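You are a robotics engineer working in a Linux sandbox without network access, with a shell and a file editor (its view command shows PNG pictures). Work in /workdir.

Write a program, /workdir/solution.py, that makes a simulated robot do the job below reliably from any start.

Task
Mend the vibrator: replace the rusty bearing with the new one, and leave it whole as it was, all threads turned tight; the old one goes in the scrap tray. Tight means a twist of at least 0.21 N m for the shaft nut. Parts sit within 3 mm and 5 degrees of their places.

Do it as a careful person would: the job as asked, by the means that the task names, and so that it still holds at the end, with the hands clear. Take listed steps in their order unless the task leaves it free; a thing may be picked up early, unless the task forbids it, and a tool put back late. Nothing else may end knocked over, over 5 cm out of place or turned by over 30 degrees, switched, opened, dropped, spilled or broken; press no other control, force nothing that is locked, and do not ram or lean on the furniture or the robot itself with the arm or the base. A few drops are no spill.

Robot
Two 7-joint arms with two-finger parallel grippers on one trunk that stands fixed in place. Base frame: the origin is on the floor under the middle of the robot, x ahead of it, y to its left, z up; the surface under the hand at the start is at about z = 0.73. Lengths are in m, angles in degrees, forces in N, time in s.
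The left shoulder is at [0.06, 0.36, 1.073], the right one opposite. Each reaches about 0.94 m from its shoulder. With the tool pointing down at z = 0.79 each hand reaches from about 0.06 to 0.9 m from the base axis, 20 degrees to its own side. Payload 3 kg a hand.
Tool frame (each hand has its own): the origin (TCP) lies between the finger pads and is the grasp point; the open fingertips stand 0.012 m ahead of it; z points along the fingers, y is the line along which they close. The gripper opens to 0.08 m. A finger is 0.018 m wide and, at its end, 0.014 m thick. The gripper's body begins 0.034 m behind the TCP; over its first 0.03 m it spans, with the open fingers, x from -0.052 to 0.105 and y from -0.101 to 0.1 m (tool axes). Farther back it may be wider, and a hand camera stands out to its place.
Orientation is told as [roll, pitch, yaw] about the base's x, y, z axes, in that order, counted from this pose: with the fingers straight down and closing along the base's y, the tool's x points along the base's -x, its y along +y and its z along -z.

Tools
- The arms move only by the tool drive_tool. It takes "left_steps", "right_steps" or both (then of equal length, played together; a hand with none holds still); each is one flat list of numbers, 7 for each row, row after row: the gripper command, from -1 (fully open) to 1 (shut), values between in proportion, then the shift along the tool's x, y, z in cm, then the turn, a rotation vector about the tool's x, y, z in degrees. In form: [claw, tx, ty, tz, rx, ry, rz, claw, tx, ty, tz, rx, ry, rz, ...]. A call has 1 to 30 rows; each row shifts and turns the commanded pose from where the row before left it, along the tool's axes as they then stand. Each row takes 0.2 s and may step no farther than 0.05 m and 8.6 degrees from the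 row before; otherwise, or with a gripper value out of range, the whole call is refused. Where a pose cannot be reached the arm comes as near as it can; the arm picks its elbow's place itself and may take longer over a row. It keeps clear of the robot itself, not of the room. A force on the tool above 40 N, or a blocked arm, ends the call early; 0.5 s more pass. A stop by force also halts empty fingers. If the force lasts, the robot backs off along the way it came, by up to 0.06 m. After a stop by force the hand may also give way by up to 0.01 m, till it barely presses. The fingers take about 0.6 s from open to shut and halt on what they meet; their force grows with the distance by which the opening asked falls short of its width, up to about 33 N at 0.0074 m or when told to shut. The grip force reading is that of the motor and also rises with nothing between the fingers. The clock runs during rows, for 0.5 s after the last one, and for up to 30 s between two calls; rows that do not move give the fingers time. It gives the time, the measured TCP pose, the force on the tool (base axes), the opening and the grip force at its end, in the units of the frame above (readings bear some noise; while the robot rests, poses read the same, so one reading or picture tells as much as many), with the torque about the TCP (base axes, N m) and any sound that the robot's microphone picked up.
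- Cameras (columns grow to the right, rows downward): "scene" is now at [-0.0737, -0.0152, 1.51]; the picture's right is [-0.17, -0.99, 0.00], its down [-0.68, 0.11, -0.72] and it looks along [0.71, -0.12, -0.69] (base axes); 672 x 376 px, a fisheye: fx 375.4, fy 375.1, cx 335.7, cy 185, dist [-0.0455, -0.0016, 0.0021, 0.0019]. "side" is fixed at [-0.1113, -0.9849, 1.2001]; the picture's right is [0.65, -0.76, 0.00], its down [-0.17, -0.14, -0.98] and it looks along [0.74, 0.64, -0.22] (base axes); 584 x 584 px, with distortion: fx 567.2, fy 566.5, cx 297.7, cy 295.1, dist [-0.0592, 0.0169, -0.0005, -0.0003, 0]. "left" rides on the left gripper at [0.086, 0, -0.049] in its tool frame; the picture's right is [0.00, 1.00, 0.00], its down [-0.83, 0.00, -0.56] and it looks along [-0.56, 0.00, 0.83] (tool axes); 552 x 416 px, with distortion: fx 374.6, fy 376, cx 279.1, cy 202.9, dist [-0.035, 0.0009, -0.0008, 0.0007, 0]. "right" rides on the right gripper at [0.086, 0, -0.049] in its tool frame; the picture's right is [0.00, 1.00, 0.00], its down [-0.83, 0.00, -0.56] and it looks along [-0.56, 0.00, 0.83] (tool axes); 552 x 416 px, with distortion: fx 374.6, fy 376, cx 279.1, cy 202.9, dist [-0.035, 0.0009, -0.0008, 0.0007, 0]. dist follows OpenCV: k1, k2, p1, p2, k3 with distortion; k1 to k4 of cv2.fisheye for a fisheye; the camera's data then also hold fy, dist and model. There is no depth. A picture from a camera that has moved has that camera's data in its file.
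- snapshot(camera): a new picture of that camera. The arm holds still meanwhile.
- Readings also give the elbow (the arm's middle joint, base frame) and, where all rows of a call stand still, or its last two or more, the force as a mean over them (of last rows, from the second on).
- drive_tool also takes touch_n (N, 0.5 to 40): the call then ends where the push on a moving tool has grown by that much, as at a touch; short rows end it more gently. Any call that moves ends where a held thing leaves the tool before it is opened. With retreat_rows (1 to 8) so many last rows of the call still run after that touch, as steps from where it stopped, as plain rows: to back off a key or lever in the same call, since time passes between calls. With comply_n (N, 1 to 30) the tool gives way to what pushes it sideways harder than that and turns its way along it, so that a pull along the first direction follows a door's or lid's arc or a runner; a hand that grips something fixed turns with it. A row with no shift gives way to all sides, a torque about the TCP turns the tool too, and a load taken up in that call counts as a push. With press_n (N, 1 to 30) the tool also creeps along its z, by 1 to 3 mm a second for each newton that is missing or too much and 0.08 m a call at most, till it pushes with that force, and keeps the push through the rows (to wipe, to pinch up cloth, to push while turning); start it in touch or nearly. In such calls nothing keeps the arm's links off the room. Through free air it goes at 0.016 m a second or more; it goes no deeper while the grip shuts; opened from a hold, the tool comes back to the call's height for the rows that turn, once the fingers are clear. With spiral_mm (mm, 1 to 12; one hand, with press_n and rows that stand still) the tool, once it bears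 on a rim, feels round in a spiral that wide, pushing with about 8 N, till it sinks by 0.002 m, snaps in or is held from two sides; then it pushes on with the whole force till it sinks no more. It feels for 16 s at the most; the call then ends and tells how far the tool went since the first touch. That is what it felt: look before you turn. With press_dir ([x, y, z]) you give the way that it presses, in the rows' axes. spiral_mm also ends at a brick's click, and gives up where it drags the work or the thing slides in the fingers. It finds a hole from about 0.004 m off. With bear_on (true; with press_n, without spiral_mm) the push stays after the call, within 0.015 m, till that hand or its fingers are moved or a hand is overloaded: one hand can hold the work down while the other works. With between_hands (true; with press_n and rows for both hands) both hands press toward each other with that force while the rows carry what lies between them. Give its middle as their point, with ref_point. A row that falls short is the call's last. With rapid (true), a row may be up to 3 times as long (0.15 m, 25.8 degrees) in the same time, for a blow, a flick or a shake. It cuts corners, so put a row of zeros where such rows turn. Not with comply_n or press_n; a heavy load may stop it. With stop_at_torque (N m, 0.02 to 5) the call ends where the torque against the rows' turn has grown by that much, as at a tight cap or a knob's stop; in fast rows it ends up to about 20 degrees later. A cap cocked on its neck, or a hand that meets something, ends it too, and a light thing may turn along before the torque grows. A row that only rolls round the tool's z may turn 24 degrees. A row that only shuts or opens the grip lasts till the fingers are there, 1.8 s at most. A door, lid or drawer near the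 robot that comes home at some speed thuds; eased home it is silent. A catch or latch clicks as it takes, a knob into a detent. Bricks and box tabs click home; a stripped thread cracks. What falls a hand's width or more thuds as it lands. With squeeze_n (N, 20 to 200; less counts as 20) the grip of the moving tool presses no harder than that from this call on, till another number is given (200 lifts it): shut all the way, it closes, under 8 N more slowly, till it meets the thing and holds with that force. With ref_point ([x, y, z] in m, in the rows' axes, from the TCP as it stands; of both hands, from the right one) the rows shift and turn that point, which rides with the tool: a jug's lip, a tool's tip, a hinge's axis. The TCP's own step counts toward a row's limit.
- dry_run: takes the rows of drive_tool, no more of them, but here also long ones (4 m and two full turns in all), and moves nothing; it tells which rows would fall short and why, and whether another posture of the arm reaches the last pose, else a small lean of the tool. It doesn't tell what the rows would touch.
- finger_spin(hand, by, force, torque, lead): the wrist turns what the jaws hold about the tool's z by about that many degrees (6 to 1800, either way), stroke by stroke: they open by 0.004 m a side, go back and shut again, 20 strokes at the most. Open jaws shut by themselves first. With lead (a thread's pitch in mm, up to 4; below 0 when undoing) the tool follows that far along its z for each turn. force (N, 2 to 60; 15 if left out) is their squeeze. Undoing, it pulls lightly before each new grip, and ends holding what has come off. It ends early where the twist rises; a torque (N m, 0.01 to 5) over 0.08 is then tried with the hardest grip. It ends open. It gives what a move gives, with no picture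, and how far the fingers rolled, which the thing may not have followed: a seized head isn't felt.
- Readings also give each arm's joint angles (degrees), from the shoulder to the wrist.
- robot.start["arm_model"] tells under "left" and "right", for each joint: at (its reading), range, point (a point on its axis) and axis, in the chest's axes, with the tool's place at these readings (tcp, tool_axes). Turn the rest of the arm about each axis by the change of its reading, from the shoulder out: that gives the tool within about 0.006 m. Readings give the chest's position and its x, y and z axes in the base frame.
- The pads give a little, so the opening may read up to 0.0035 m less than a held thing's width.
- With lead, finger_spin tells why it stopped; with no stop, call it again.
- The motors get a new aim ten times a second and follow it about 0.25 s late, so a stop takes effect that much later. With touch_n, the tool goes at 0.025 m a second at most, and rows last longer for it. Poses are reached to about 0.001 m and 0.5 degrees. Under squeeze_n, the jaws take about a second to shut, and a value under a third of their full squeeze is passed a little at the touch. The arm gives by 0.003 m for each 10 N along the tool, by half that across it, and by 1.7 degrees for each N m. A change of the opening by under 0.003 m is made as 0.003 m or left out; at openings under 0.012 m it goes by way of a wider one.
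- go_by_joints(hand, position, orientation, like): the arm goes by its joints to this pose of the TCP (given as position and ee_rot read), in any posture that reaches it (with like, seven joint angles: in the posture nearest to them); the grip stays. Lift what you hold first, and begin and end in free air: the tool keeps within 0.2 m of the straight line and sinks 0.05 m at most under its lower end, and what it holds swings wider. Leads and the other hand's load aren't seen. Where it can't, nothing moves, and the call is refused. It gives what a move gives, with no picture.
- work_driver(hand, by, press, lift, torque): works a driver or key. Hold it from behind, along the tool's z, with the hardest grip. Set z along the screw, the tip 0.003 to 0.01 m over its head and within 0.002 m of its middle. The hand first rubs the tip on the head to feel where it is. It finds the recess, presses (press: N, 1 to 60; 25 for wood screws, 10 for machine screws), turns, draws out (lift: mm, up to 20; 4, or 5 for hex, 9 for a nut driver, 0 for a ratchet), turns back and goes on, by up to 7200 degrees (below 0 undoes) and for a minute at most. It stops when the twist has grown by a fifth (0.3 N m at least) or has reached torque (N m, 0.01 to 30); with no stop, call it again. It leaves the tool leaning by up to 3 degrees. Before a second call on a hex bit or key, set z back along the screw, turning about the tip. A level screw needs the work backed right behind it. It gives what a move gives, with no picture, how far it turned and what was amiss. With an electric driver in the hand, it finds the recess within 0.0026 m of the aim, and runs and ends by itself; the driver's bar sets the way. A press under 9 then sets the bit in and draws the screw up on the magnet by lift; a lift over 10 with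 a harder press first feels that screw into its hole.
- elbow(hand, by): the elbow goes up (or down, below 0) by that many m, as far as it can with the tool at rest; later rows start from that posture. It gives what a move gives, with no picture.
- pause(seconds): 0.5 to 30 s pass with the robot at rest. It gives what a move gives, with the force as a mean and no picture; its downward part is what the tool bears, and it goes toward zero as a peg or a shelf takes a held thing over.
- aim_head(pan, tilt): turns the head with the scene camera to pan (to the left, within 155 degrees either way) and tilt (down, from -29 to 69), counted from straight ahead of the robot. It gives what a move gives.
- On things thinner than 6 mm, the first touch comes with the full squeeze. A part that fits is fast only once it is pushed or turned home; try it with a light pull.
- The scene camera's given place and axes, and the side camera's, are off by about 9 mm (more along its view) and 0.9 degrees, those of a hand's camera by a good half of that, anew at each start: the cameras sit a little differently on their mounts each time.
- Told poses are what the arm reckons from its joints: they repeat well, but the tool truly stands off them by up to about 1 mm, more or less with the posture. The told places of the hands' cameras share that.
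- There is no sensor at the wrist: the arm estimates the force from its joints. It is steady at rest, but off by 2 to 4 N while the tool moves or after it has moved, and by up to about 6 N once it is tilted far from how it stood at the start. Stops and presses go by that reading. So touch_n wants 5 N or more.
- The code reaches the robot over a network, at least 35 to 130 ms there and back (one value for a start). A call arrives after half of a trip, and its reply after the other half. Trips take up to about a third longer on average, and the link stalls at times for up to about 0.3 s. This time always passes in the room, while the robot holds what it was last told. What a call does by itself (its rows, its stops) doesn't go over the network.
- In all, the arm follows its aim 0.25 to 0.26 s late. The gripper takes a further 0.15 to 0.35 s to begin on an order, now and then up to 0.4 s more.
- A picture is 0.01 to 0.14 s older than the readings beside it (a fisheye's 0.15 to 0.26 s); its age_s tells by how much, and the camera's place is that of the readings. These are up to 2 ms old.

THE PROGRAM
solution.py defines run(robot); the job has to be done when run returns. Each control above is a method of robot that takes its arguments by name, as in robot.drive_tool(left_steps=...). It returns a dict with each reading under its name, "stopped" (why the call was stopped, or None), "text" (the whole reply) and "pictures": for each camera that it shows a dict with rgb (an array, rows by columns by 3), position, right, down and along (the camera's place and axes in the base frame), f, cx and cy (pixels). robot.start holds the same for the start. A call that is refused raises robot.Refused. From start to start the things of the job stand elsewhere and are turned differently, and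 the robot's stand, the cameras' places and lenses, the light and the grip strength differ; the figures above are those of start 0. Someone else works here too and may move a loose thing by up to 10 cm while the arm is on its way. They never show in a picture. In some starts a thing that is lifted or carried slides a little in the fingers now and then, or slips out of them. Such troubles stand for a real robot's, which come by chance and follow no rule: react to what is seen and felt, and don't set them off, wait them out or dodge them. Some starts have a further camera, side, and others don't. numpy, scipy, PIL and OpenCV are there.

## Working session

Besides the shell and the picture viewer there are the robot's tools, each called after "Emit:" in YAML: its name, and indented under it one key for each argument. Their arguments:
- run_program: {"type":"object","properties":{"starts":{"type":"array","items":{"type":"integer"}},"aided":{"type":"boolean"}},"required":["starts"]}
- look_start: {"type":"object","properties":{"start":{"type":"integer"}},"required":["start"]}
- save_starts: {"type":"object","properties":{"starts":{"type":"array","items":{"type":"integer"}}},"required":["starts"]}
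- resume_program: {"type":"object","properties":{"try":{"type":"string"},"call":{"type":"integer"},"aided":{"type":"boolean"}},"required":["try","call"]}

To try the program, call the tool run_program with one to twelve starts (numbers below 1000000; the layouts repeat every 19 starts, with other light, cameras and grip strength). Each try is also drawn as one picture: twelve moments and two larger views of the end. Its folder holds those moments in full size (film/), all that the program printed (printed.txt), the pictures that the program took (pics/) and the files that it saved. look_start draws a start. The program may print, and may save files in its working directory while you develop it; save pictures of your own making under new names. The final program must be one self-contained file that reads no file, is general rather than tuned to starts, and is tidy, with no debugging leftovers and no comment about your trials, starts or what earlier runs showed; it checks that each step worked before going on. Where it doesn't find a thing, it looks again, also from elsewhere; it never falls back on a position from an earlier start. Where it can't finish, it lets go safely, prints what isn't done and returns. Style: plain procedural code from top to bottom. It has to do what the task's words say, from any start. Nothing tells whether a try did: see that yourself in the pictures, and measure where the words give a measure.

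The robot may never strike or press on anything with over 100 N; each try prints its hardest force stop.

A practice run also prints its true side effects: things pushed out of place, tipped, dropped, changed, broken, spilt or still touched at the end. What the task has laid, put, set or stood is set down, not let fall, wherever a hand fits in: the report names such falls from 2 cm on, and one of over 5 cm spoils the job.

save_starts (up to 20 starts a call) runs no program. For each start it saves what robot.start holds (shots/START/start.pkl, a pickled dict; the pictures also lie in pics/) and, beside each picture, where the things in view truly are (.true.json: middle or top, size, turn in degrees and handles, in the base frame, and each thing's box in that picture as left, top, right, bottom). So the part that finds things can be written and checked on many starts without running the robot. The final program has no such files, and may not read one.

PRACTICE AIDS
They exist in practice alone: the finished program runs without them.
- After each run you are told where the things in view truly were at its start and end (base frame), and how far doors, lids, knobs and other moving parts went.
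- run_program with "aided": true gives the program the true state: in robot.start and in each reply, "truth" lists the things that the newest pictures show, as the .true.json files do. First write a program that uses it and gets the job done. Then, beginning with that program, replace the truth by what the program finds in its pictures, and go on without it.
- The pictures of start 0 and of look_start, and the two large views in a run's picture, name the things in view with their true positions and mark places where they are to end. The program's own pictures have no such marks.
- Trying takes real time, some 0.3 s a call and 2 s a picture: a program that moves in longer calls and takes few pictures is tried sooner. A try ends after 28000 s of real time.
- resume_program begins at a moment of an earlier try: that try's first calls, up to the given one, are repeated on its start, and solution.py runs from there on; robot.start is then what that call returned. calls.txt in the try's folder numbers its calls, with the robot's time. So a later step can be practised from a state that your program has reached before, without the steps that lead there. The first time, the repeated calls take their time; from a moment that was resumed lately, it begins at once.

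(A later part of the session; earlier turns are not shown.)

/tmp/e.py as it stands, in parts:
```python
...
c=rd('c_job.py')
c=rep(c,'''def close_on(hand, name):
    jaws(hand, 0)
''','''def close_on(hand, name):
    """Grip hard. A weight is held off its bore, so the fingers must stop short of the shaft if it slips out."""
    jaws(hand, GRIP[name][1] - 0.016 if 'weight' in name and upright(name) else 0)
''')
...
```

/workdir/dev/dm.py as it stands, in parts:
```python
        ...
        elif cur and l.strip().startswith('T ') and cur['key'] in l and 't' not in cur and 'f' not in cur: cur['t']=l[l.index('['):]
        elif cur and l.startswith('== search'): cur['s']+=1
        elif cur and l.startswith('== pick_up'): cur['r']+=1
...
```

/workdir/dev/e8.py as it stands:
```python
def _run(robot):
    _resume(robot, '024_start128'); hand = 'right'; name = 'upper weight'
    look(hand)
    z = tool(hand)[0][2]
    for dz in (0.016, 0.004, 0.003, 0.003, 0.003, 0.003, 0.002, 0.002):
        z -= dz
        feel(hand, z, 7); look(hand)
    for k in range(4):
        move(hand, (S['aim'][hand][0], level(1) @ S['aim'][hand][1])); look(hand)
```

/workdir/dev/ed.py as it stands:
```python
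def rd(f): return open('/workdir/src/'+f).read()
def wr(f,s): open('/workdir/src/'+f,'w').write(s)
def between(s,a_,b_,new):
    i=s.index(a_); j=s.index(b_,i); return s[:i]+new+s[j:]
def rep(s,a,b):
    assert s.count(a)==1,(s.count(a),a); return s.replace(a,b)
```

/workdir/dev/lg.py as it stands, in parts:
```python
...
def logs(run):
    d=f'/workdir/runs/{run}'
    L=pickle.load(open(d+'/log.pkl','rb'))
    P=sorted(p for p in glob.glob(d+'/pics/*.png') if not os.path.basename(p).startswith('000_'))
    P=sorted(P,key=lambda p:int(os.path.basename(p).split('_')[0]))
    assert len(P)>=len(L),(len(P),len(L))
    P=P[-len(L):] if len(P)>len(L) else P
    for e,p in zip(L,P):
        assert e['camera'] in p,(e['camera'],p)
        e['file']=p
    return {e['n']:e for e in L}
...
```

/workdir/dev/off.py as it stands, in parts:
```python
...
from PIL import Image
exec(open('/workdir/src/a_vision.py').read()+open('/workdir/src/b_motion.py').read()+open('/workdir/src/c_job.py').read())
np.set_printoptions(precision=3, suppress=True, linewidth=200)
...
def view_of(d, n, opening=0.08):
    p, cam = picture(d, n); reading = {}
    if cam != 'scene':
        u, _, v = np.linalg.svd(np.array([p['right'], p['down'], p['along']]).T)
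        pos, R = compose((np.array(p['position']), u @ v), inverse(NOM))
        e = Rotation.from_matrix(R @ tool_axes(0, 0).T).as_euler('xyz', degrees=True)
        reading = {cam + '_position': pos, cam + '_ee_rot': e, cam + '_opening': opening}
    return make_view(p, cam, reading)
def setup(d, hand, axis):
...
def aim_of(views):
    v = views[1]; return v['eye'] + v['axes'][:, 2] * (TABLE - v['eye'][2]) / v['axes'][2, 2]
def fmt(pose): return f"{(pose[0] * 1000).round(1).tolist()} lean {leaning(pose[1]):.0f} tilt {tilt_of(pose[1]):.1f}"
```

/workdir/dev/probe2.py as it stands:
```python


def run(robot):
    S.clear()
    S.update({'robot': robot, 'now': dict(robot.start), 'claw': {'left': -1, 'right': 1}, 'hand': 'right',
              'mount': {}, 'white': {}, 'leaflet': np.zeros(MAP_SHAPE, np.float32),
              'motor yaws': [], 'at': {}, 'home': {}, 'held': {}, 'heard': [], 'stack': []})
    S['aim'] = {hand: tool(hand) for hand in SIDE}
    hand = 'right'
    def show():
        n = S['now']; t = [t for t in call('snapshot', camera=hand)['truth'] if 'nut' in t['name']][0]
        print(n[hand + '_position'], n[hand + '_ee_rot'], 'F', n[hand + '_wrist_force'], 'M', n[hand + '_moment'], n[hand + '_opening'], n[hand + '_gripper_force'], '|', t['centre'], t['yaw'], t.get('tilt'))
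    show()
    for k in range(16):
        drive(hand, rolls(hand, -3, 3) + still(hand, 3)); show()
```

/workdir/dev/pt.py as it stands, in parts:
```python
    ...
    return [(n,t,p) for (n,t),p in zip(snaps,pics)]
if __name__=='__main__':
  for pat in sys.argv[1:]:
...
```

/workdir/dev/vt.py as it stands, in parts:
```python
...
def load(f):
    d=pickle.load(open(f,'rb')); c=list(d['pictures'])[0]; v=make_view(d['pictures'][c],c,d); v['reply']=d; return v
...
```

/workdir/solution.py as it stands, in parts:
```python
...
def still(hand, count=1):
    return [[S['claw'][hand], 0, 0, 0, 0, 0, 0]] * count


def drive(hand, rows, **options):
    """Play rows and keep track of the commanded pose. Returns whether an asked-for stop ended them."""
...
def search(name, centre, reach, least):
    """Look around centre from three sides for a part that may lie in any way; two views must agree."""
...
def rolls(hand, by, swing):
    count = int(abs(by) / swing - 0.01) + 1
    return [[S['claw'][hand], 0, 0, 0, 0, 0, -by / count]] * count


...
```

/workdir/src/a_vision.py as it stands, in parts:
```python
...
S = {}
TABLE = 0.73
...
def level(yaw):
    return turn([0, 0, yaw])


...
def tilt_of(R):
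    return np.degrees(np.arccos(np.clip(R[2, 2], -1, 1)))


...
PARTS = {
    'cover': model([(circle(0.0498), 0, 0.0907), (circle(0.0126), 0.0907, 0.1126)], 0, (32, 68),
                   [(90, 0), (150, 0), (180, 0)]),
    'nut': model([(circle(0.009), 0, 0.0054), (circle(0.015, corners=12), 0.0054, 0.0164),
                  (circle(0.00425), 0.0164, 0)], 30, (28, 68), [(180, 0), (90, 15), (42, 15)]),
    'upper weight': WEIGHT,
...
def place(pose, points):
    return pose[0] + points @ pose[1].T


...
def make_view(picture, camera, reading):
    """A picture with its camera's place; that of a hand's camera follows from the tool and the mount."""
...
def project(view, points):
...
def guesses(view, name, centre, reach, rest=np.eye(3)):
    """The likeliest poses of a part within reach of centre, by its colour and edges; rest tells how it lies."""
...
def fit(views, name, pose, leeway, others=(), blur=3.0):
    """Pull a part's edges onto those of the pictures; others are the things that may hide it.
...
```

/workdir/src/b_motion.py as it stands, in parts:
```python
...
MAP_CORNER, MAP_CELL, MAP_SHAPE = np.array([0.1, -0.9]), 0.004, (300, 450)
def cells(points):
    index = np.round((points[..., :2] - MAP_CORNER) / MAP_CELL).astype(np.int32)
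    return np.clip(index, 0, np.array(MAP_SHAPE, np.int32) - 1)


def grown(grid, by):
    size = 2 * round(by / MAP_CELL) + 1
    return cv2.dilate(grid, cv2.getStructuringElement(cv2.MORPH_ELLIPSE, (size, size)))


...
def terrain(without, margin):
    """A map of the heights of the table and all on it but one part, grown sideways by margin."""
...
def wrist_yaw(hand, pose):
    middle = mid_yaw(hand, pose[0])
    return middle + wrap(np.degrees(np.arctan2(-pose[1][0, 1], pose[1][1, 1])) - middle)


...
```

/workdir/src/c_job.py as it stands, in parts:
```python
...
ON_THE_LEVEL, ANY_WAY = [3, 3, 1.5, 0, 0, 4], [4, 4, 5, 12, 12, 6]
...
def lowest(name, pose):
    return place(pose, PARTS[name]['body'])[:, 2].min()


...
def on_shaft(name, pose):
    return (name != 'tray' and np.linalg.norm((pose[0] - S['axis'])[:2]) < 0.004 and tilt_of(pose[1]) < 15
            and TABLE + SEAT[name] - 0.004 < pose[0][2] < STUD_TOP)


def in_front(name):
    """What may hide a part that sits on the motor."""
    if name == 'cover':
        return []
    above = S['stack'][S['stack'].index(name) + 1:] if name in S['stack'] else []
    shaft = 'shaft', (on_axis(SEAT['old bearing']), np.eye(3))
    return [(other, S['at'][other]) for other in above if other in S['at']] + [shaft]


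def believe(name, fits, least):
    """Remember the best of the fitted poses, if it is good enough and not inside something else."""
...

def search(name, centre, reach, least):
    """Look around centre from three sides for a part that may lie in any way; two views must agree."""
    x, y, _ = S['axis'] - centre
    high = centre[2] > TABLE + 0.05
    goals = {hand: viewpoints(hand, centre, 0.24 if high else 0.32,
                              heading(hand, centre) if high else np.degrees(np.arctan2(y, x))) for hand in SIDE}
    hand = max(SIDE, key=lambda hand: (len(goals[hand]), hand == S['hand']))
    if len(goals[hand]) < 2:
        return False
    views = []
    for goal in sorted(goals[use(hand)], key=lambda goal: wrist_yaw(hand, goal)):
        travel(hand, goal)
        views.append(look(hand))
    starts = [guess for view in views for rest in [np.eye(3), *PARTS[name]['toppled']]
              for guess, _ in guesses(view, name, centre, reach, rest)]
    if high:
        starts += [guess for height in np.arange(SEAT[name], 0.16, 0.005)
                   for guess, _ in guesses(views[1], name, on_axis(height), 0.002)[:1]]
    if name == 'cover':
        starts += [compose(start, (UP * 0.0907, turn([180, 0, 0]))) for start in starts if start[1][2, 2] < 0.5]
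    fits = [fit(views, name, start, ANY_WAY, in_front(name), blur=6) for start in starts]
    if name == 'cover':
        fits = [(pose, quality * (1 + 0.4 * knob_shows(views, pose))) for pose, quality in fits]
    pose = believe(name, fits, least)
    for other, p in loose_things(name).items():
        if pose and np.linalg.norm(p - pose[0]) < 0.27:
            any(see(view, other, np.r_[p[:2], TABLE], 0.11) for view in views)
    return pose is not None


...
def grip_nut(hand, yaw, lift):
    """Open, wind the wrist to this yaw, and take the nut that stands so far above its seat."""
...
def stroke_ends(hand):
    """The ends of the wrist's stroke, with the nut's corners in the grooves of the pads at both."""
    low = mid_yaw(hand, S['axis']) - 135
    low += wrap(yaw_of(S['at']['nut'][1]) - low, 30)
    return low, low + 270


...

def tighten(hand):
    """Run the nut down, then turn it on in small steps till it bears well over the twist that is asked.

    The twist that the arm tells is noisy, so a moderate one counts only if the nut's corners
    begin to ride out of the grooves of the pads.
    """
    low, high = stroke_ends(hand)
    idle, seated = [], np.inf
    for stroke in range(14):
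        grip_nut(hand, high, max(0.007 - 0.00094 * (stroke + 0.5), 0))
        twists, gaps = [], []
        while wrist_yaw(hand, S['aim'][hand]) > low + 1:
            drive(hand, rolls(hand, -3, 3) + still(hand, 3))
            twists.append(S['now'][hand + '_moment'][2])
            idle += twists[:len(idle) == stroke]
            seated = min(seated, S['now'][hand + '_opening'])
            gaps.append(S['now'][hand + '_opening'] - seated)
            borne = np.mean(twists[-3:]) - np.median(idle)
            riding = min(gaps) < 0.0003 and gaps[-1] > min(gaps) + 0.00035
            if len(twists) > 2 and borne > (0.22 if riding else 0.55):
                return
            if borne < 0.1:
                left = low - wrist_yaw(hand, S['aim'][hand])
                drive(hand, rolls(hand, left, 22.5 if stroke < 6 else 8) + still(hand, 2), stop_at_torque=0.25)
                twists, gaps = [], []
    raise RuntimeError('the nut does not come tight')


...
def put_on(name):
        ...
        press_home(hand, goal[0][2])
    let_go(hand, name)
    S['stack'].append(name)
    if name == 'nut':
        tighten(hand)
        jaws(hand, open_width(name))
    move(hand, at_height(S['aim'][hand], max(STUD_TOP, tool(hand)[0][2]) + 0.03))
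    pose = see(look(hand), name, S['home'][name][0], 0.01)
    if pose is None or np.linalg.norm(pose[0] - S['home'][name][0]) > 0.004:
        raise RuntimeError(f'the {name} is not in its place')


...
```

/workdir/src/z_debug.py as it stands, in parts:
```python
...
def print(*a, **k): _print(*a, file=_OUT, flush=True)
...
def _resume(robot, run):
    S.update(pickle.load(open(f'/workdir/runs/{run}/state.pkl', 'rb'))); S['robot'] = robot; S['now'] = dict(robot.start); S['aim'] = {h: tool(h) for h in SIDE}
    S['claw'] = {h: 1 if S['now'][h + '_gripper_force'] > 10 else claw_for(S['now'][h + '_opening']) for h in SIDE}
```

Emit:
resume_program:
  try: "047_start3016"
  call: 279
  aided: true

```text
start 3016: the program ran to its end; ended at 534 s after 33 calls; force stops 0; side effects: vb nut is still touched; picture: runs/048_start3016/film.png
truly, at the start (base frame, m): new bearing middle [0.626, 0.087, 0.74], turned -18.0 degrees; weight cover middle [0.73, -0.15, 0.867], turned -90.0 degrees; scrap tray top [0.78, 0.068, 0.734], turned -89.0 degrees
truly, at the end (base frame, m): new bearing middle [0.73, -0.149, 0.827], turned -90.0 degrees; half-moon weight middle [0.719, -0.15, 0.855], turned -86.0 degrees; half-moon weight middle [0.719, -0.151, 0.867], turned -86.0 degrees; shaft nut middle [0.73, -0.15, 0.888], turned -11.0 degrees; weight cover middle [0.541, -0.499, 0.786], turned -90.0 degrees; rusty bearing middle [0.774, 0.062, 0.744], turned -42.0 degrees; scrap tray top [0.78, 0.068, 0.734], turned -89.0 degrees; scrap tray middle [0.78, 0.068, 0.745], turned -89.0 degrees; leaflet middle [0.985, -0.354, 0.863], turned -101.0 degrees
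[0.73, -0.1503, 0.896] [0.1, 0.4, 59.6] F [-0.4, -0.5, -1.2] M [0.1, 0.22, -0.04] 0.0272 45.2 | [0.73, -0.15, 0.888] 36.0 0
[0.73, -0.1503, 0.896] [0.1, 0.3, 56.4] F [-1.0, -0.5, -1.2] M [-0.04, 0.08, -0.06] 0.0272 45.4 | [0.73, -0.15, 0.888] 33.0 0
[0.73, -0.1503, 0.896] [0.0, 0.3, 53.6] F [-0.2, -0.8, -2.3] M [-0.05, 0.28, 0.02] 0.0272 44.9 | [0.73, -0.15, 0.888] 30.0 0
[0.73, -0.1503, 0.896] [0.0, 0.3, 50.5] F [-1.5, -1.0, -2.0] M [-0.04, 0.0, -0.1] 0.0272 45.1 | [0.73, -0.15, 0.888] 27.0 0
[0.73, -0.1502, 0.8959] [0.0, 0.3, 47.7] F [-0.4, -0.8, -1.6] M [0.1, 0.17, -0.1] 0.0272 45.0 | [0.73, -0.15, 0.888] 24.0 0
[0.73, -0.1502, 0.8959] [0.0, 0.3, 44.6] F [-0.4, -0.8, -1.5] M [0.0, 0.09, -0.03] 0.0272 44.3 | [0.73, -0.15, 0.888] 21.0 0
[0.73, -0.1502, 0.8959] [0.0, 0.3, 41.6] F [0.5, -0.2, -2.1] M [-0.12, 0.12, -0.04] 0.0272 45.0 | [0.73, -0.15, 0.888] 18.0 0
[0.73, -0.1502, 0.8959] [0.0, 0.3, 38.5] F [-1.1, 0.6, -1.5] M [-0.19, 0.02, -0.07] 0.0272 44.9 | [0.73, -0.15, 0.888] 15.0 0
[0.73, -0.1502, 0.8959] [0.0, 0.3, 35.4] F [-1.3, -0.6, -1.4] M [0.04, -0.03, -0.06] 0.0272 45.3 | [0.73, -0.15, 0.888] 12.0 0
[0.73, -0.1502, 0.8959] [0.0, 0.3, 32.7] F [-1.2, 0.5, -2.2] M [-0.09, 0.05, 0.01] 0.0272 45.0 | [0.73, -0.15, 0.888] 9.0 0
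[0.73, -0.1502, 0.8959] [0.0, 0.3, 29.6] F [-1.1, 0.1, -1.6] M [-0.06, 0.05, -0.1] 0.0272 44.6 | [0.73, -0.15, 0.888] 6.0 0
[0.73, -0.1502, 0.8959] [0.0, 0.3, 26.4] F [-1.1, -0.9, -1.9] M [-0.05, 0.18, -0.03] 0.0272 44.8 | [0.73, -0.15, 0.888] 3.0 0
[0.73, -0.1502, 0.8959] [0.0, 0.3, 23.6] F [-1.8, 0.1, -2.0] M [-0.19, 0.14, -0.04] 0.0272 45.2 | [0.73, -0.15, 0.888] 0.0 0
[0.73, -0.1502, 0.8959] [0.0, 0.3, 20.4] F [-2.6, -0.2, -1.8] M [-0.07, 0.01, -0.07] 0.0272 44.7 | [0.73, -0.15, 0.888] -3.0 0
[0.73, -0.1501, 0.8959] [-0.1, 0.4, 17.6] F [-3.0, -0.4, -2.1] M [0.0, -0.01, -0.12] 0.0272 44.5 | [0.73, -0.15, 0.888] -6.0 0
[0.73, -0.1501, 0.8958] [-0.1, 0.5, 14.7] F [0.7, 0.2, -1.5] M [-0.12, 0.23, -0.16] 0.0272 45.0 | [0.73, -0.15, 0.888] -8.0 0
[0.73, -0.1501, 0.8958] [-0.1, 0.5, 11.6] F [-0.3, 0.7, -1.8] M [-0.25, 0.13, -0.12] 0.0272 45.0 | [0.73, -0.15, 0.888] -11.0 0
```

```bash
cd /workdir; python - <<'E'
s=open('dev/probe2.py').read()
s=s[:s.index("    show()\n")]+'''    show()
    for k in range(4):
        drive(hand, rolls(hand, -3, 3) + still(hand, 3)); show()
    for k in range(6):
        drive(hand, rolls(hand, -30, 15) + still(hand, 2)); drive(hand, rolls(hand, -3, 3) + still(hand, 3)); show()
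'''
s=s.replace("n[hand + '_position'], n[hand + '_ee_rot'],","n[hand + '_joint angles'][4:], n[hand + '_ee_rot'][2],").replace("t['centre'], t['yaw'], t.get('tilt')","t['yaw']")
open('dev/probe2.py','w').write(s)
E
cat dev/final_v7.py dev/probe2.py > solution.py
```

```text
(no output)
```

Emit:
resume_program:
  try: "047_start3016"
  call: 277
  aided: true

```text
start 3016: the program ran to its end; ended at 529 s after 27 calls; force stops 0; side effects: vb nut is still touched; picture: runs/049_start3016/film.png
truly, at the start (base frame, m): new bearing middle [0.626, 0.087, 0.74], turned -18.0 degrees; weight cover middle [0.73, -0.15, 0.867], turned -90.0 degrees; scrap tray top [0.78, 0.068, 0.734], turned -89.0 degrees
truly, at the end (base frame, m): new bearing middle [0.73, -0.149, 0.827], turned -90.0 degrees; half-moon weight middle [0.719, -0.15, 0.855], turned -86.0 degrees; half-moon weight middle [0.719, -0.151, 0.867], turned -86.0 degrees; shaft nut middle [0.73, -0.15, 0.888], turned -23.0 degrees; weight cover middle [0.541, -0.499, 0.786], turned -90.0 degrees; rusty bearing middle [0.774, 0.062, 0.744], turned -42.0 degrees; scrap tray top [0.78, 0.068, 0.734], turned -89.0 degrees; scrap tray middle [0.78, 0.068, 0.745], turned -89.0 degrees; leaflet middle [0.985, -0.354, 0.863], turned -101.0 degrees
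[-39.8, 61.6, -171.7] -149.9 F [-1.2, -0.2, -0.8] M [0.14, 0.12, -0.08] 0.0282 45.3 | -180.0
[-39.2, 61.4, -168.5] -153.4 F [0.0, -1.1, -2.3] M [0.09, 0.21, -0.48] 0.0273 44.7 | -178.0
[-38.8, 61.3, -166.5] -155.6 F [-0.5, 0.0, -2.7] M [-0.08, 0.15, -0.03] 0.0272 44.8 | -180.0
[-38.3, 61.1, -163.4] -158.9 F [-0.2, -0.3, -2.4] M [0.05, 0.22, -0.02] 0.0272 45.2 | 177.0
[-37.8, 60.9, -160.5] -162.0 F [-1.0, 0.7, -0.7] M [0.04, 0.13, -0.09] 0.0272 45.1 | 174.0
[-32.8, 58.8, -130.2] 165.3 F [-0.7, -0.4, -2.3] M [0.0, 0.08, -0.03] 0.0272 45.0 | 142.0
[-27.8, 56.9, -99.8] 132.4 F [-1.9, -0.6, -2.1] M [0.27, 0.1, 0.04] 0.0272 44.9 | 109.0
[-22.8, 55.6, -69.3] 99.4 F [-0.2, -0.8, -2.2] M [-0.25, 0.28, -0.15] 0.0272 45.2 | 76.0
[-19.0, 54.9, -38.1] 66.1 F [-1.8, -2.9, 0.5] M [-0.09, 0.01, 0.01] 0.0272 44.8 | 43.0
[-14.0, 54.2, -7.9] 33.1 F [-2.1, -1.8, -2.0] M [0.03, -0.05, -0.06] 0.0272 45.5 | 10.0
[-9.1, 53.8, 22.4] 0.1 F [-0.8, -1.5, -2.0] M [0.1, 0.16, -0.1] 0.0272 45.2 | -23.0
```

```bash
cd /workdir; cp dev/final_v7.py solution.py; cat > dev/tq2.py <<'E'
import sys,glob,re,numpy as np
for pat in sys.argv[1:]:
  for d in sorted(glob.glob(f'/workdir/runs/{pat}*')):
    T=open(d+'/trace.txt').read().split('\n')
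    ends=[i for i,l in enumerate(T) if l.startswith('TIGHT')]
    if not ends: continue
    e=ends[0]; s=max(i for i in range(e) if T[i].startswith('== put_on'))
    first=[]; fr=[]; op=[]; st=-1; new=False; y0=None; turn=0
    for l in T[s:e]:
        m=re.search(r'e \[\S+ \S+ (\S+)\] F.*Mz (\S+) o (\S+) g (\S+)',l)
        if 'jaws<grip_nut' in l: new=True; st+=1; op.append(float(m[3])); last=float(m[1])
        elif m and ' tighten<' in l and 'grip_nut' not in l:
            turn+=(last-float(m[1])+5)%360-5; last=float(m[1])
            if 'stop_at' not in l and new: first.append(float(m[2])); new=False
            elif 'stop_at' in l and 'stopped' not in l: fr.append(float(m[2]))
    z=[float(re.search(r'\[\S+ \S+ (\S+)\]',l)[1]) for l in T if 'find nut' in l and re.search(r' 87\d\.\d\]',l)]
    zz=[re.search(r'\[.*?\]',l)[0] for l in T if 'find nut' in l and re.search(r' 87\d\.\d\]',l)]
    a,b=[np.array(eval(x)) for x in (zz[1],zz[-1])]
    print(d[-8:], f'first med {np.median(first):.2f} min {min(first):.2f} | ends med {np.median(fr):.2f} sd {np.std(fr):.2f} | open max {max(op)*1000:.1f} | turns {turn/360:.2f} st {st} | d',(b-a).round(1))
E
python dev/tq2.py 036 037
```

```text
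start204 first med 0.00 min -0.14 | ends med -0.07 sd 0.08 | open max 28.1 | turns 6.14 st 8 | d [-0.2 -0.3  0.2]
start213 first med -0.06 min -0.17 | ends med -0.01 sd 0.08 | open max 28.1 | turns 6.14 st 8 | d [0.2 0.  0.1]
start214 first med 0.09 min -0.01 | ends med 0.08 sd 0.04 | open max 29.4 | turns 6.18 st 8 | d [ 0.4 -0.3  0.2]
start215 first med 0.12 min -0.16 | ends med 0.10 sd 0.07 | open max 28.3 | turns 6.13 st 8 | d [0.2 0.  0.3]
start216 first med -0.08 min -0.18 | ends med -0.09 sd 0.14 | open max 28.3 | turns 6.12 st 8 | d [0.1 0.1 0. ]
start217 first med -0.15 min -0.36 | ends med -0.16 sd 0.09 | open max 28.3 | turns 6.16 st 8 | d [ 0.8 -0.4 -0.2]
start218 first med 0.01 min -0.13 | ends med -0.03 sd 0.07 | open max 27.5 | turns 6.14 st 8 | d [ 0.4 -0.3 -0.1]
start219 first med -0.10 min -0.24 | ends med -0.07 sd 0.07 | open max 28.1 | turns 6.13 st 8 | d [ 0.7 -0.1  0.2]
start220 first med 0.07 min -0.12 | ends med 0.04 sd 0.06 | open max 28.1 | turns 6.13 st 8 | d [ 0.4 -0.6 -0.1]
start221 first med -0.06 min -0.35 | ends med -0.09 sd 0.07 | open max 28.3 | turns 6.13 st 8 | d [ 0.3 -0.6 -0.7]
start222 first med 0.10 min 0.00 | ends med 0.12 sd 0.07 | open max 27.8 | turns 6.14 st 8 | d [ 0.1 -0.3 -0.1]
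start223 first med 0.04 min -0.06 | ends med 0.05 sd 0.04 | open max 28.3 | turns 6.12 st 8 | d [-0.4 -0.5 -0.1]
start224 first med 0.00 min -0.20 | ends med -0.06 sd 0.06 | open max 29.3 | turns 6.17 st 8 | d [ 0.6 -0.6  0.6]
start225 first med 0.19 min 0.08 | ends med 0.16 sd 0.05 | open max 28.2 | turns 6.14 st 8 | d [ 0.  -0.2 -0.1]
start226 first med -0.06 min -0.21 | ends med -0.03 sd 0.05 | open max 28.3 | turns 6.09 st 8 | d [ 0.4 -0.1 -0.2]
start227 first med -0.14 min -0.27 | ends med -0.06 sd 0.10 | open max 28.1 | turns 6.12 st 8 | d [0.5 0.  0. ]
start228 first med 0.10 min -0.08 | ends med 0.02 sd 0.07 | open max 28.1 | turns 6.12 st 8 | d [-0.3  0.1  0. ]
start229 first med 0.06 min -0.25 | ends med -0.02 sd 0.05 | open max 28.3 | turns 6.12 st 8 | d [ 0.2 -0.2 -0.1]
start230 first med 0.01 min -0.35 | ends med 0.02 sd 0.06 | open max 27.9 | turns 6.14 st 8 | d [-0.1 -0.3  0.3]
start231 first med 0.13 min -0.07 | ends med 0.15 sd 0.09 | open max 28.3 | turns 6.15 st 8 | d [ 0.9 -0.3 -0.1]
start232 first med -0.02 min -0.30 | ends med 0.03 sd 0.06 | open max 28.4 | turns 6.14 st 8 | d [ 0.5 -0.3  0.2]
start233 first med 0.10 min 0.04 | ends med 0.04 sd 0.06 | open max 29.5 | turns 6.17 st 8 | d [0.1 0.  0.7]
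start234 first med 0.10 min -0.31 | ends med 0.11 sd 0.14 | open max 28.2 | turns 6.14 st 8 | d [-0.3  0.2  0. ]
start235 first med 0.09 min -0.15 | ends med 0.14 sd 0.10 | open max 28.3 | turns 6.13 st 8 | d [ 0.1 -0.4  0.2]
```

```bash
cd /workdir; python - <<'E'
exec(open('/workdir/dev/ed.py').read())
s=rd('c_job.py')
s=between(s,'def tighten(hand):',"    raise RuntimeError('the nut does not come tight')",'''def tighten(hand):
    """Run the nut down, then turn it on in small steps till it bears well over the twist that is asked.

    The twist that the arm tells is noisy, so it is counted from that of the first five turns, in which the nut
    runs free. A moderate one counts only if the nut's corners begin to ride out of the grooves of the pads.
    """
    low, high = stroke_ends(hand)
    idle, seated = [], np.inf
    for stroke in range(14):
        grip_nut(hand, high, max(0.007 - 0.00094 * (stroke + 0.5), 0))
        borne = 0
        while (left := wrist_yaw(hand, S['aim'][hand]) - low) > 1:
            if borne < 0.1:
                rows = rolls(hand, min(3 - left, 0), 22.5 if stroke < 7 else 8)
                drive(hand, rows + still(hand, 2), stop_at_torque=0.25)
                twists, gaps = [], []
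            drive(hand, rolls(hand, -3, 3) + still(hand, 3))
            twists.append(S['now'][hand + '_moment'][2])
            if stroke < 7:
                idle.append(twists[-1])
            seated = min(seated, S['now'][hand + '_opening'])
            gaps.append(S['now'][hand + '_opening'] - seated)
            borne = np.mean(twists[-3:]) - np.median(idle)
            riding = min(gaps) < 0.0003 and gaps[-1] > min(gaps) + 0.00035
            if len(twists) > 2 and borne > (0.22 if riding else 0.55):
                return
''')
s=rep(s,"np.linalg.norm(pose[0] - S['home'][name][0]) > 0.004:","np.linalg.norm(pose[0] - S['home'][name][0]) > 0.003:")
s=rep(s,'''def search(name, centre, reach, least):''','''def blotted(view, name):
    """The view without the motor, the leaflet and the other parts, whose edges outshine those of a plain part."""
    room, free = terrain(name, 0), view['free'].copy()
    taken = room > TABLE + 0.002
    ground = np.argwhere(taken) * MAP_CELL + MAP_CORNER
    feet, tops = (project(view, np.c_[ground, heights[taken]]).round().astype(int).tolist()
                  for heights in (np.full(MAP_SHAPE, TABLE), np.where(S['leaflet'] > 0, TABLE, room)))
    for foot, top in zip(feet, tops):
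        cv2.line(free, foot, top, 0, 9)
    return dict(view, free=free)


def search(name, centre, reach, least):''')
s=rep(s,'''    starts = [guess for view in views for rest in [np.eye(3), *PARTS[name]['toppled']]
              for guess, _ in guesses(view, name, centre, reach, rest)]
''','''    starts = [guess for view in views + [blotted(view, name) for view in views if not high]
              for rest in [np.eye(3), *PARTS[name]['toppled']] for guess, _ in guesses(view, name, centre, reach, rest)]
''')
s=rep(s,"    pose = believe(name, fits, least)\n","    pose = believe(name, [result for result in fits if lowest(name, result[0]) > TABLE - 0.004], least)\n")
wr('c_job.py',s)
E
cat > dev/o3.py <<'E'
exec(open('/workdir/dev/off.py').read())
import time
d='047_start3027'; setup(d,'right',[0.68,-0.1,0.81]); name='spacer'
S['stack']=['new bearing']
S['at']={'upper weight':(np.array([0.529+.011,-0.262,TABLE]),level(180)),'lower weight':(np.array([0.421,-0.2607,TABLE]),level(171)),'cover':(np.array([0.499,-0.459,TABLE]),np.eye(3)),'nut':(np.array([0.425,-0.081,TABLE]),np.eye(3))}
tiles=[]
for ns in ([414,416,418],[433,435,437],[453,455,457]):
    views=[view_of(d,n,0.051) for n in ns]; centre=aim_of(views); t=time.process_time()
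    B=[blotted(v,name) for v in views]; tiles.append(np.hstack([(b['image']*(0.4+0.6*b['free'][...,None])).astype(np.uint8) for b in B]))
    starts=[g for view in B for rest in [np.eye(3),*PARTS[name]['toppled']] for g,s in guesses(view,name,centre,0.17,rest)]
    fits=[fit(views,name,g,ANY_WAY,[],blur=6) for g in starts]
    print(ns, round(time.process_time()-t))
    for pose,q in sorted(fits,key=lambda r:-r[1])[:4]: print('  best',fmt(pose),round(q,2),round(lowest(name,pose),4))
Image.fromarray(np.vstack(tiles)).resize((1242,936)).save('/workdir/dev/m.png')
E
OMP_NUM_THREADS=1 python dev/o3.py
```

```text
mount misfit 5.2217262627995975e-05
[414, 416, 418] 34
  best [566.7, -235.4, 743.1] lean -176 tilt 90.6 0.56 0.729
  best [578.6, -234.6, 743.0] lean 4 tilt 89.3 0.56 0.729
  best [578.6, -234.6, 743.0] lean 4 tilt 89.4 0.55 0.729
  best [566.7, -235.5, 743.1] lean -176 tilt 90.6 0.55 0.729
[433, 435, 437] 37
  best [567.0, -235.8, 742.1] lean -178 tilt 89.0 0.58 0.7281
  best [567.0, -235.8, 742.1] lean -178 tilt 89.0 0.58 0.7281
  best [567.0, -235.8, 742.1] lean -178 tilt 89.0 0.58 0.7281
  best [567.0, -235.8, 742.1] lean -178 tilt 89.0 0.57 0.7281
[453, 455, 457] 39
  best [904.0, -500.2, 726.2] lean -167 tilt 46.4 0.52 0.7161
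  best [905.8, -499.9, 736.2] lean -165 tilt 43.4 0.41 0.7267
  best [926.1, -499.4, 740.9] lean 95 tilt 86.2 0.33 0.7269
  best [925.9, -499.4, 741.6] lean 95 tilt 86.3 0.33 0.7276
```

View /workdir/dev/m.png

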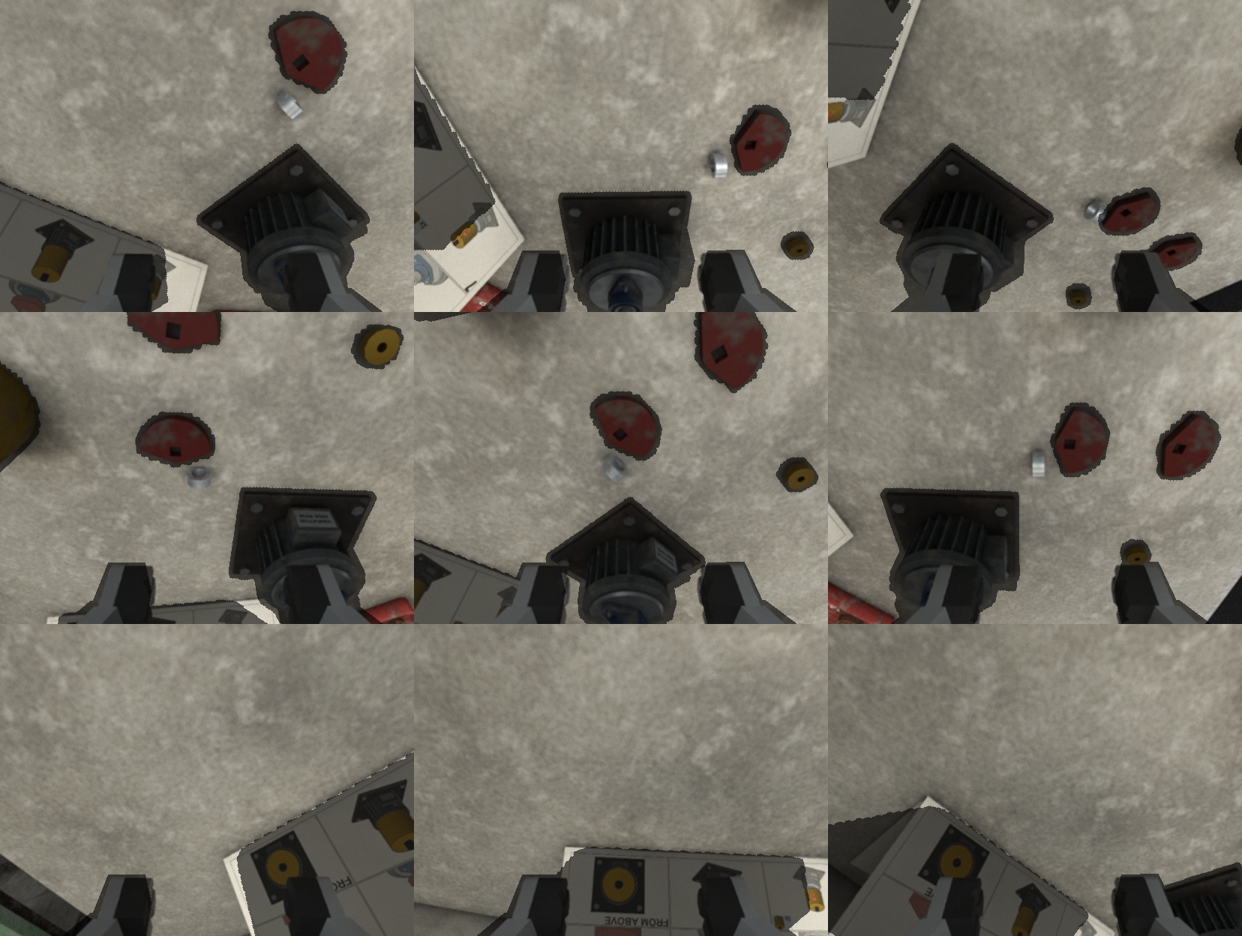

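```bash
cd /workdir; python - <<'E'
exec(open('/workdir/dev/ed.py').read())
s=rd('c_job.py')
s=between(s,'def blotted(view, name):','def search(','''def blotted(view, name):
    """The view without the motor, the leaflet and the other parts, whose edges outshine those of a plain part."""
    room, leaflet, free = terrain(name, 0), grown(S['leaflet'], 0.016) > 0, view['free'].copy()
    taken = leaflet | (room > TABLE + 0.002)
    ground = np.argwhere(taken) * MAP_CELL + MAP_CORNER
    feet, tops = (project(view, np.c_[ground, heights[taken]]).round().astype(int).tolist()
                  for heights in (np.full(MAP_SHAPE, TABLE), np.where(leaflet, TABLE, room)))
    for foot, top in zip(feet, tops):
        cv2.line(free, foot, top, 0, 9)
    return dict(view, free=free)


''')
wr('c_job.py',s)
E
cat > dev/se.py <<'E'
import sys, pickle, glob, os, re as _re
from PIL import Image
exec(open('/workdir/src/a_vision.py').read()+open('/workdir/src/b_motion.py').read()+open('/workdir/src/c_job.py').read())
cv2.setNumThreads(1)
TN={'cover':'weight cover','nut':'shaft nut','spacer':'spacer collar','old bearing':'rusty bearing','new bearing':'new bearing','tray':'scrap tray','upper weight':'half-moon weight','lower weight':'half-moon weight'}
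def cases():
    out=[]
    for d in sorted(glob.glob('/workdir/runs/0[23]*')):
        if not os.path.exists(d+'/log.pkl') or not os.path.exists(d+'/state.pkl') or '== search' not in open(d+'/trace.txt').read(): continue
        L=pickle.load(open(d+'/log.pkl','rb'))
        if not any(e['now'].get('truth') for e in L): continue
        P=sorted((p for p in glob.glob(d+'/pics/*.png') if not os.path.basename(p).startswith('000_')),key=lambda p:int(os.path.basename(p).split('_')[0]))[-len(L):]
        if len(P)!=len(L): continue
        grp=[]
        for e,p in zip(L,P):
            e['file']=p
            if 'search' in e['who'][:2]:
                grp.append(e)
                if e['finds']: out.append((d,grp)); grp=[]
    return out
if __name__=='__main__':
    C=cases(); k,n=int(sys.argv[1]),int(sys.argv[2]); R=[]
    C.sort(key=lambda c:c[1][-1]['finds'][0][0]!='spacer')
    print(len(C),flush=True)
    for d,grp in C[k::n]:
      try:
        e=grp[-1]; name=e['finds'][0][0]; st=pickle.load(open(d+'/state.pkl','rb'))
        if len(grp)>3 or len(grp)<2 or 'leaflet' not in st: continue
        S.clear(); S.update(st); S.update(mount=dict(e['mount']),white=dict(e['white']),at=dict(e['at']),stack=list(e['stack']),axis=e['axis'],now=e['now'])
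        views=[make_view(dict(g['picture'],rgb=np.array(Image.open(g['file']).convert('RGB'))),g['camera'],g['now']) for g in grp]
        p=grp[0]['picture']; centre=np.array(p['position'])+0.32*np.array(p['along'])
        high=abs(centre[2]-TABLE)>0.012
        old=e['finds'][0][1]; new=[]
        if not high:
            centre[2]=TABLE
            starts=[g for v in views for b in [blotted(v,name)] for rest in [np.eye(3),*PARTS[name]['toppled']] for g,_ in guesses(b,name,centre,0.17,rest)]
            new=[fit(views,name,s,ANY_WAY,in_front(name),blur=6) for s in starts]
        truth=[t.get('centre',t.get('top')) for g in grp for t in g['now'].get('truth') or [] if t['name']==TN[name]]
        room=terrain(name,0); near=terrain(name,0.02)
        def row(pose,q,kind):
            core=place(pose,PARTS[name]['core']); body=place(pose,PARTS[name]['body']); mid=(body.max(0)+body.min(0))/2
            return dict(kind=kind,q=q,p=pose[0],tilt=tilt_of(pose[1]),low=lowest(name,pose),buried=np.mean(core[:,2]<room[tuple(cells(core).T)]-0.003),shaft=on_shaft(name,pose),
                        under=terrain(name,0.004)[tuple(cells(body).T)].max(),near=near[tuple(cells(mid))],err=min([np.linalg.norm((mid-t)[:2]) for t in truth],default=9))
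        R.append(dict(run=os.path.basename(d),n=e['n'],name=name,high=high,centre=centre,truth=truth,files=[g['file'] for g in grp],rows=[row(*f,'old') for f in old]+[row(*f,'new') for f in new]))
        pickle.dump(R,open(f'/workdir/dev/se{k}.pkl','wb'))
      except Exception as x: print(d,repr(x),flush=True)
    print('done')
E
export OMP_NUM_THREADS=1 OPENBLAS_NUM_THREADS=1; (python dev/se.py 0 2 > dev/se0.txt 2>&1 &) ; (python dev/se.py 1 2 > dev/se1.txt 2>&1 &); sleep 560; cat dev/se?.txt; python -c "
import pickle
print([len(pickle.load(open(f'/workdir/dev/se{k}.pkl','rb'))) for k in (0,1)])"
```

```text
649
649
[78, 87]
```

```bash
cd /workdir; for i in $(seq 57); do if [ $(cat dev/se?.txt | grep -c done) = 2 ]; then break; fi; sleep 10; done; cat dev/se?.txt; python -c "
import pickle
print([len(pickle.load(open(f'/workdir/dev/se{k}.pkl','rb'))) for k in (0,1)])"
```

```text
649
649
[202, 239]
```

```bash
cd /workdir; for i in $(seq 57); do if [ $(cat dev/se?.txt | grep -c done) = 2 ]; then break; fi; sleep 10; done; cat dev/se?.txt; python -c "
import pickle
print([len(pickle.load(open(f'/workdir/dev/se{k}.pkl','rb'))) for k in (0,1)])"
```

```text
649
done
649
done
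[322, 321]
```

```bash
cd /workdir; cat > dev/se2.py <<'E'
import pickle, numpy as np, collections
R=[r for k in (0,1) for r in pickle.load(open(f'/workdir/dev/se{k}.pkl','rb'))]
T=0.73
def ok(r,x,low=True): return (r['name']=='cover' or x['shaft'] or x['buried']<0.35) and (not low or x['low']>T-0.004)
def true(r,x): return x['err']<{'cover':0.025,'tray':0.02}.get(r['name'],0.013)
st=collections.defaultdict(lambda:([],[],[]))
for r in R:
    rows=[x for x in r['rows'] if ok(r,x)]
    t=max([x['q'] for x in rows if true(r,x)],default=0); t0=max([x['q'] for x in r['rows'] if x['kind']=='old' and ok(r,x,False) and true(r,x)],default=0)
    f=max([x for x in rows if not true(r,x)],key=lambda x:x['q'],default=None)
    inside=[np.linalg.norm((np.array(p)-r['centre'])[:2]) for p in r['truth']]
    s=st[r['name']]
    if t>0.3: s[0].append(round(t,2))
    if t0>0.45 and t<t0-0.03: print('LOST',r['run'],r['n'],r['name'],round(t0,2),round(t,2),[round(x['low'],4) for x in r['rows'] if x['q']==t0])
    if t>0.45 and t>t0+0.08: print('GAIN',r['run'],r['n'],r['name'],round(t0,2),round(t,2))
    if f and f['q']>0.42 and f['q']>t: print('FALSE',r['run'],r['n'],r['name'],f['kind'],'q',round(f['q'],2),'true',round(t,2),f['p'].round(3),'tilt',round(f['tilt']),'low',round(f['low'],3),'under',round(f['under'],3),'near',round(f['near'],3),'err',round(f['err'],3),'high' if r['high'] else '')
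for k,s in st.items(): print(k,len(s[0]),sorted(s[0])[:12])
E
python dev/se2.py | cut -c1-170
```

```text
FALSE 022_start8 161 spacer old q 0.8 true 0 [ 0.482 -0.106  0.728] tilt 0 low 0.728 under 0.74 near 0.74 err 9 
FALSE 031_start188 335 spacer old q 0.52 true 0 [0.682 0.101 0.836] tilt 16 low 0.832 under 0.891 near 0.891 err 0.085 high
FALSE 031_start188 365 spacer old q 0.49 true 0 [0.68  0.102 0.837] tilt 13 low 0.834 under 0.891 near 0.891 err 0.084 high
FALSE 031_start188 397 spacer old q 0.47 true 0 [0.681 0.102 0.834] tilt 14 low 0.831 under 0.891 near 0.891 err 0.085 high
FALSE 031_start188 419 spacer old q 0.5 true 0 [0.681 0.101 0.836] tilt 10 low 0.833 under 0.891 near 0.891 err 0.084 high
FALSE 031_start188 454 spacer old q 0.49 true 0 [0.681 0.102 0.834] tilt 15 low 0.831 under 0.891 near 0.891 err 0.084 high
FALSE 022_start8 119 upper weight old q 0.89 true 0 [ 0.484 -0.247  0.729] tilt 0 low 0.729 under 0.73 near 0.73 err 9 
FALSE 022_start8 179 old bearing old q 0.77 true 0 [ 0.395 -0.067  0.728] tilt 0 low 0.728 under 0.73 near 0.73 err 9 
FALSE 022_start8 225 old bearing new q 0.82 true 0 [ 0.41  -0.043  0.73 ] tilt 0 low 0.729 under 0.73 near 0.73 err 9 
FALSE 022_start8 287 new bearing new q 0.76 true 0 [0.569 0.094 0.728] tilt 0 low 0.728 under 0.73 near 0.73 err 9 
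GAIN 023_start12 58 cover 0.27 0.78
FALSE 023_start15 459 nut new q 0.82 true 0 [ 0.364 -0.21   0.746] tilt 180 low 0.729 under 0.73 near 0.73 err 9 
GAIN 029_start149 122 lower weight 0.67 0.77
LOST 031_start171 162 lower weight 0.82 0.22 [np.float64(0.7238)]
LOST 031_start171 185 lower weight 0.63 0.24 [np.float64(0.7243)]
FALSE 031_start175 303 new bearing old q 0.72 true 0 [0.497 0.021 0.749] tilt 179 low 0.729 under 0.742 near 0.73 err 9 
FALSE 031_start175 349 new bearing old q 0.75 true 0 [0.47  0.151 0.75 ] tilt 179 low 0.729 under 0.73 near 0.73 err 9 
FALSE 033_start175 7 new bearing old q 0.76 true 0 [0.497 0.021 0.75 ] tilt 180 low 0.73 under 0.742 near 0.73 err 9 
FALSE 035_start181 276 new bearing old q 0.68 true 0 [0.567 0.007 0.75 ] tilt 179 low 0.73 under 0.73 near 0.73 err 9 
FALSE 031_start188 346 spacer old q 0.49 true 0 [0.68  0.102 0.834] tilt 14 low 0.831 under 0.891 near 0.891 err 0.083 high
FALSE 031_start188 379 spacer old q 0.48 true 0 [0.681 0.102 0.835] tilt 14 low 0.831 under 0.891 near 0.891 err 0.084 high
FALSE 031_start188 408 spacer old q 0.51 true 0 [0.681 0.102 0.835] tilt 16 low 0.831 under 0.891 near 0.891 err 0.084 high
FALSE 031_start188 436 spacer old q 0.51 true 0 [0.679 0.099 0.835] tilt 10 low 0.832 under 0.891 near 0.891 err 0.082 high
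FALSE 022_start8 88 nut new q 0.75 true 0 [ 0.528 -0.     0.745] tilt 179 low 0.728 under 0.75 near 0.75 err 9 
FALSE 022_start8 143 lower weight new q 0.82 true 0 [ 0.535 -0.103  0.728] tilt 1 low 0.728 under 0.73 near 0.73 err 9 
FALSE 022_start8 201 old bearing old q 0.73 true 0 [0.527 0.066 0.746] tilt 24 low 0.73 under 0.75 near 0.75 err 9 
FALSE 022_start8 260 new bearing new q 0.77 true 0 [0.467 0.105 0.728] tilt 0 low 0.728 under 0.73 near 0.73 err 9 
FALSE 022_start8 305 new bearing new q 0.76 true 0 [0.569 0.093 0.728] tilt 0 low 0.728 under 0.73 near 0.73 err 9 
GAIN 023_start12 40 cover 0.24 0.77
GAIN 023_start12 76 cover 0.35 0.75
FALSE 023_start13 447 nut old q 0.81 true 0 [ 0.44  -0.189  0.746] tilt 179 low 0.73 under 0.73 near 0.73 err 9 
FALSE 023_start15 246 new bearing new q 0.71 true 0 [ 0.493 -0.108  0.751] tilt 179 low 0.731 under 0.73 near 0.73 err 9 
FALSE 023_start15 470 nut new q 0.83 true 0 [ 0.364 -0.21   0.746] tilt 179 low 0.73 under 0.73 near 0.73 err 9 
LOST 031_start171 174 lower weight 0.54 0.17 [np.float64(0.7253)]
LOST 031_start171 198 lower weight 0.52 0.16 [np.float64(0.7244)]
LOST 031_start171 226 lower weight 0.76 0.15 [np.float64(0.7241)]
FALSE 031_start175 372 new bearing new q 0.75 true 0 [0.353 0.018 0.75 ] tilt 180 low 0.73 under 0.74 near 0.73 err 9 
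FALSE 031_start175 410 new bearing new q 0.71 true 0 [0.44  0.182 0.75 ] tilt 179 low 0.73 under 0.73 near 0.73 err 9 
FALSE 031_start175 448 new bearing new q 0.73 true 0 [0.451 0.075 0.749] tilt 179 low 0.729 under 0.73 near 0.73 err 9 
FALSE 033_start175 73 new bearing new q 0.79 true 0 [0.512 0.079 0.75 ] tilt 179 low 0.729 under 0.73 near 0.73 err 9 
FALSE 035_start212 181 old bearing old q 0.76 true 0 [0.609 0.07  0.749] tilt 179 low 0.729 under 0.73 near 0.73 err 9 
spacer 13 [0.64, 0.68, 0.74, 0.77, 0.78, 0.79, 0.8, 0.81, 0.81, 0.81, 0.82, 0.82]
upper weight 30 [0.37, 0.38, 0.39, 0.4, 0.41, 0.43, 0.43, 0.47, 0.67, 0.68, 0.76, 0.78]
old bearing 39 [0.63, 0.64, 0.64, 0.66, 0.67, 0.69, 0.7, 0.71, 0.72, 0.74, 0.75, 0.75]
new bearing 45 [0.56, 0.58, 0.6, 0.64, 0.64, 0.69, 0.69, 0.71, 0.72, 0.72, 0.73, 0.73]
nut 36 [0.62, 0.63, 0.64, 0.66, 0.7, 0.74, 0.75, 0.75, 0.77, 0.77, 0.78, 0.78]
lower weight 23 [0.7, 0.73, 0.76, 0.77, 0.77, 0.78, 0.78, 0.78, 0.79, 0.79, 0.79, 0.8]
cover 59 [0.65, np.float32(0.66), 0.67, 0.68, 0.68, 0.69, 0.69, 0.7, 0.7, 0.7, 0.71, 0.71]
tray 8 [0.57, 0.58, 0.61, 0.61, 0.63, 0.67, 0.68, 0.74]
```

```bash
cd /workdir; python - <<'E'
import pickle, numpy as np
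from PIL import Image
R=[r for k in (0,1) for r in pickle.load(open(f'/workdir/dev/se{k}.pkl','rb'))]
r=[r for r in R if r['run']=='031_start171' and r['n']==162][0]
x=max(r['rows'],key=lambda x:x['q']); print(x, r['truth'])
im=Image.new('RGB',(1242,312))
for i,f in enumerate(r['files']): im.paste(Image.open(f).resize((414,312)),(i*414,0))
im.save('dev/m.png')
lows=sorted(round(x['low'],4) for r in R for x in [max(r['rows'],key=lambda x:x['q'],default=None)] if x and x['q']>0.6 and x['err']<0.02); print(lows[:12])
E
```

```text
{'kind': 'new', 'q': 0.8177803392645322, 'p': array([ 0.64495674, -0.43472952,  0.7242317 ]), 'tilt': np.float64(0.6142179402991255), 'low': np.float64(0.7238372177675196), 'buried': np.float64(0.32558139534883723), 'shaft': np.False_, 'under': np.float32(0.73), 'near': np.float32(0.73), 'err': np.float64(0.003374195707441012)} [[0.636, -0.427, 0.736], [0.528, -0.3, 0.736], [0.636, -0.427, 0.736], [0.528, -0.3, 0.736], [0.636, -0.427, 0.736], [0.528, -0.3, 0.736]]
[np.float64(0.7076), np.float64(0.708), np.float64(0.7232), np.float64(0.7238), np.float64(0.7244), np.float64(0.7245), np.float64(0.7253), np.float64(0.7265), np.float64(0.727), np.float64(0.7274), np.float64(0.7275), np.float64(0.7279)]
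```

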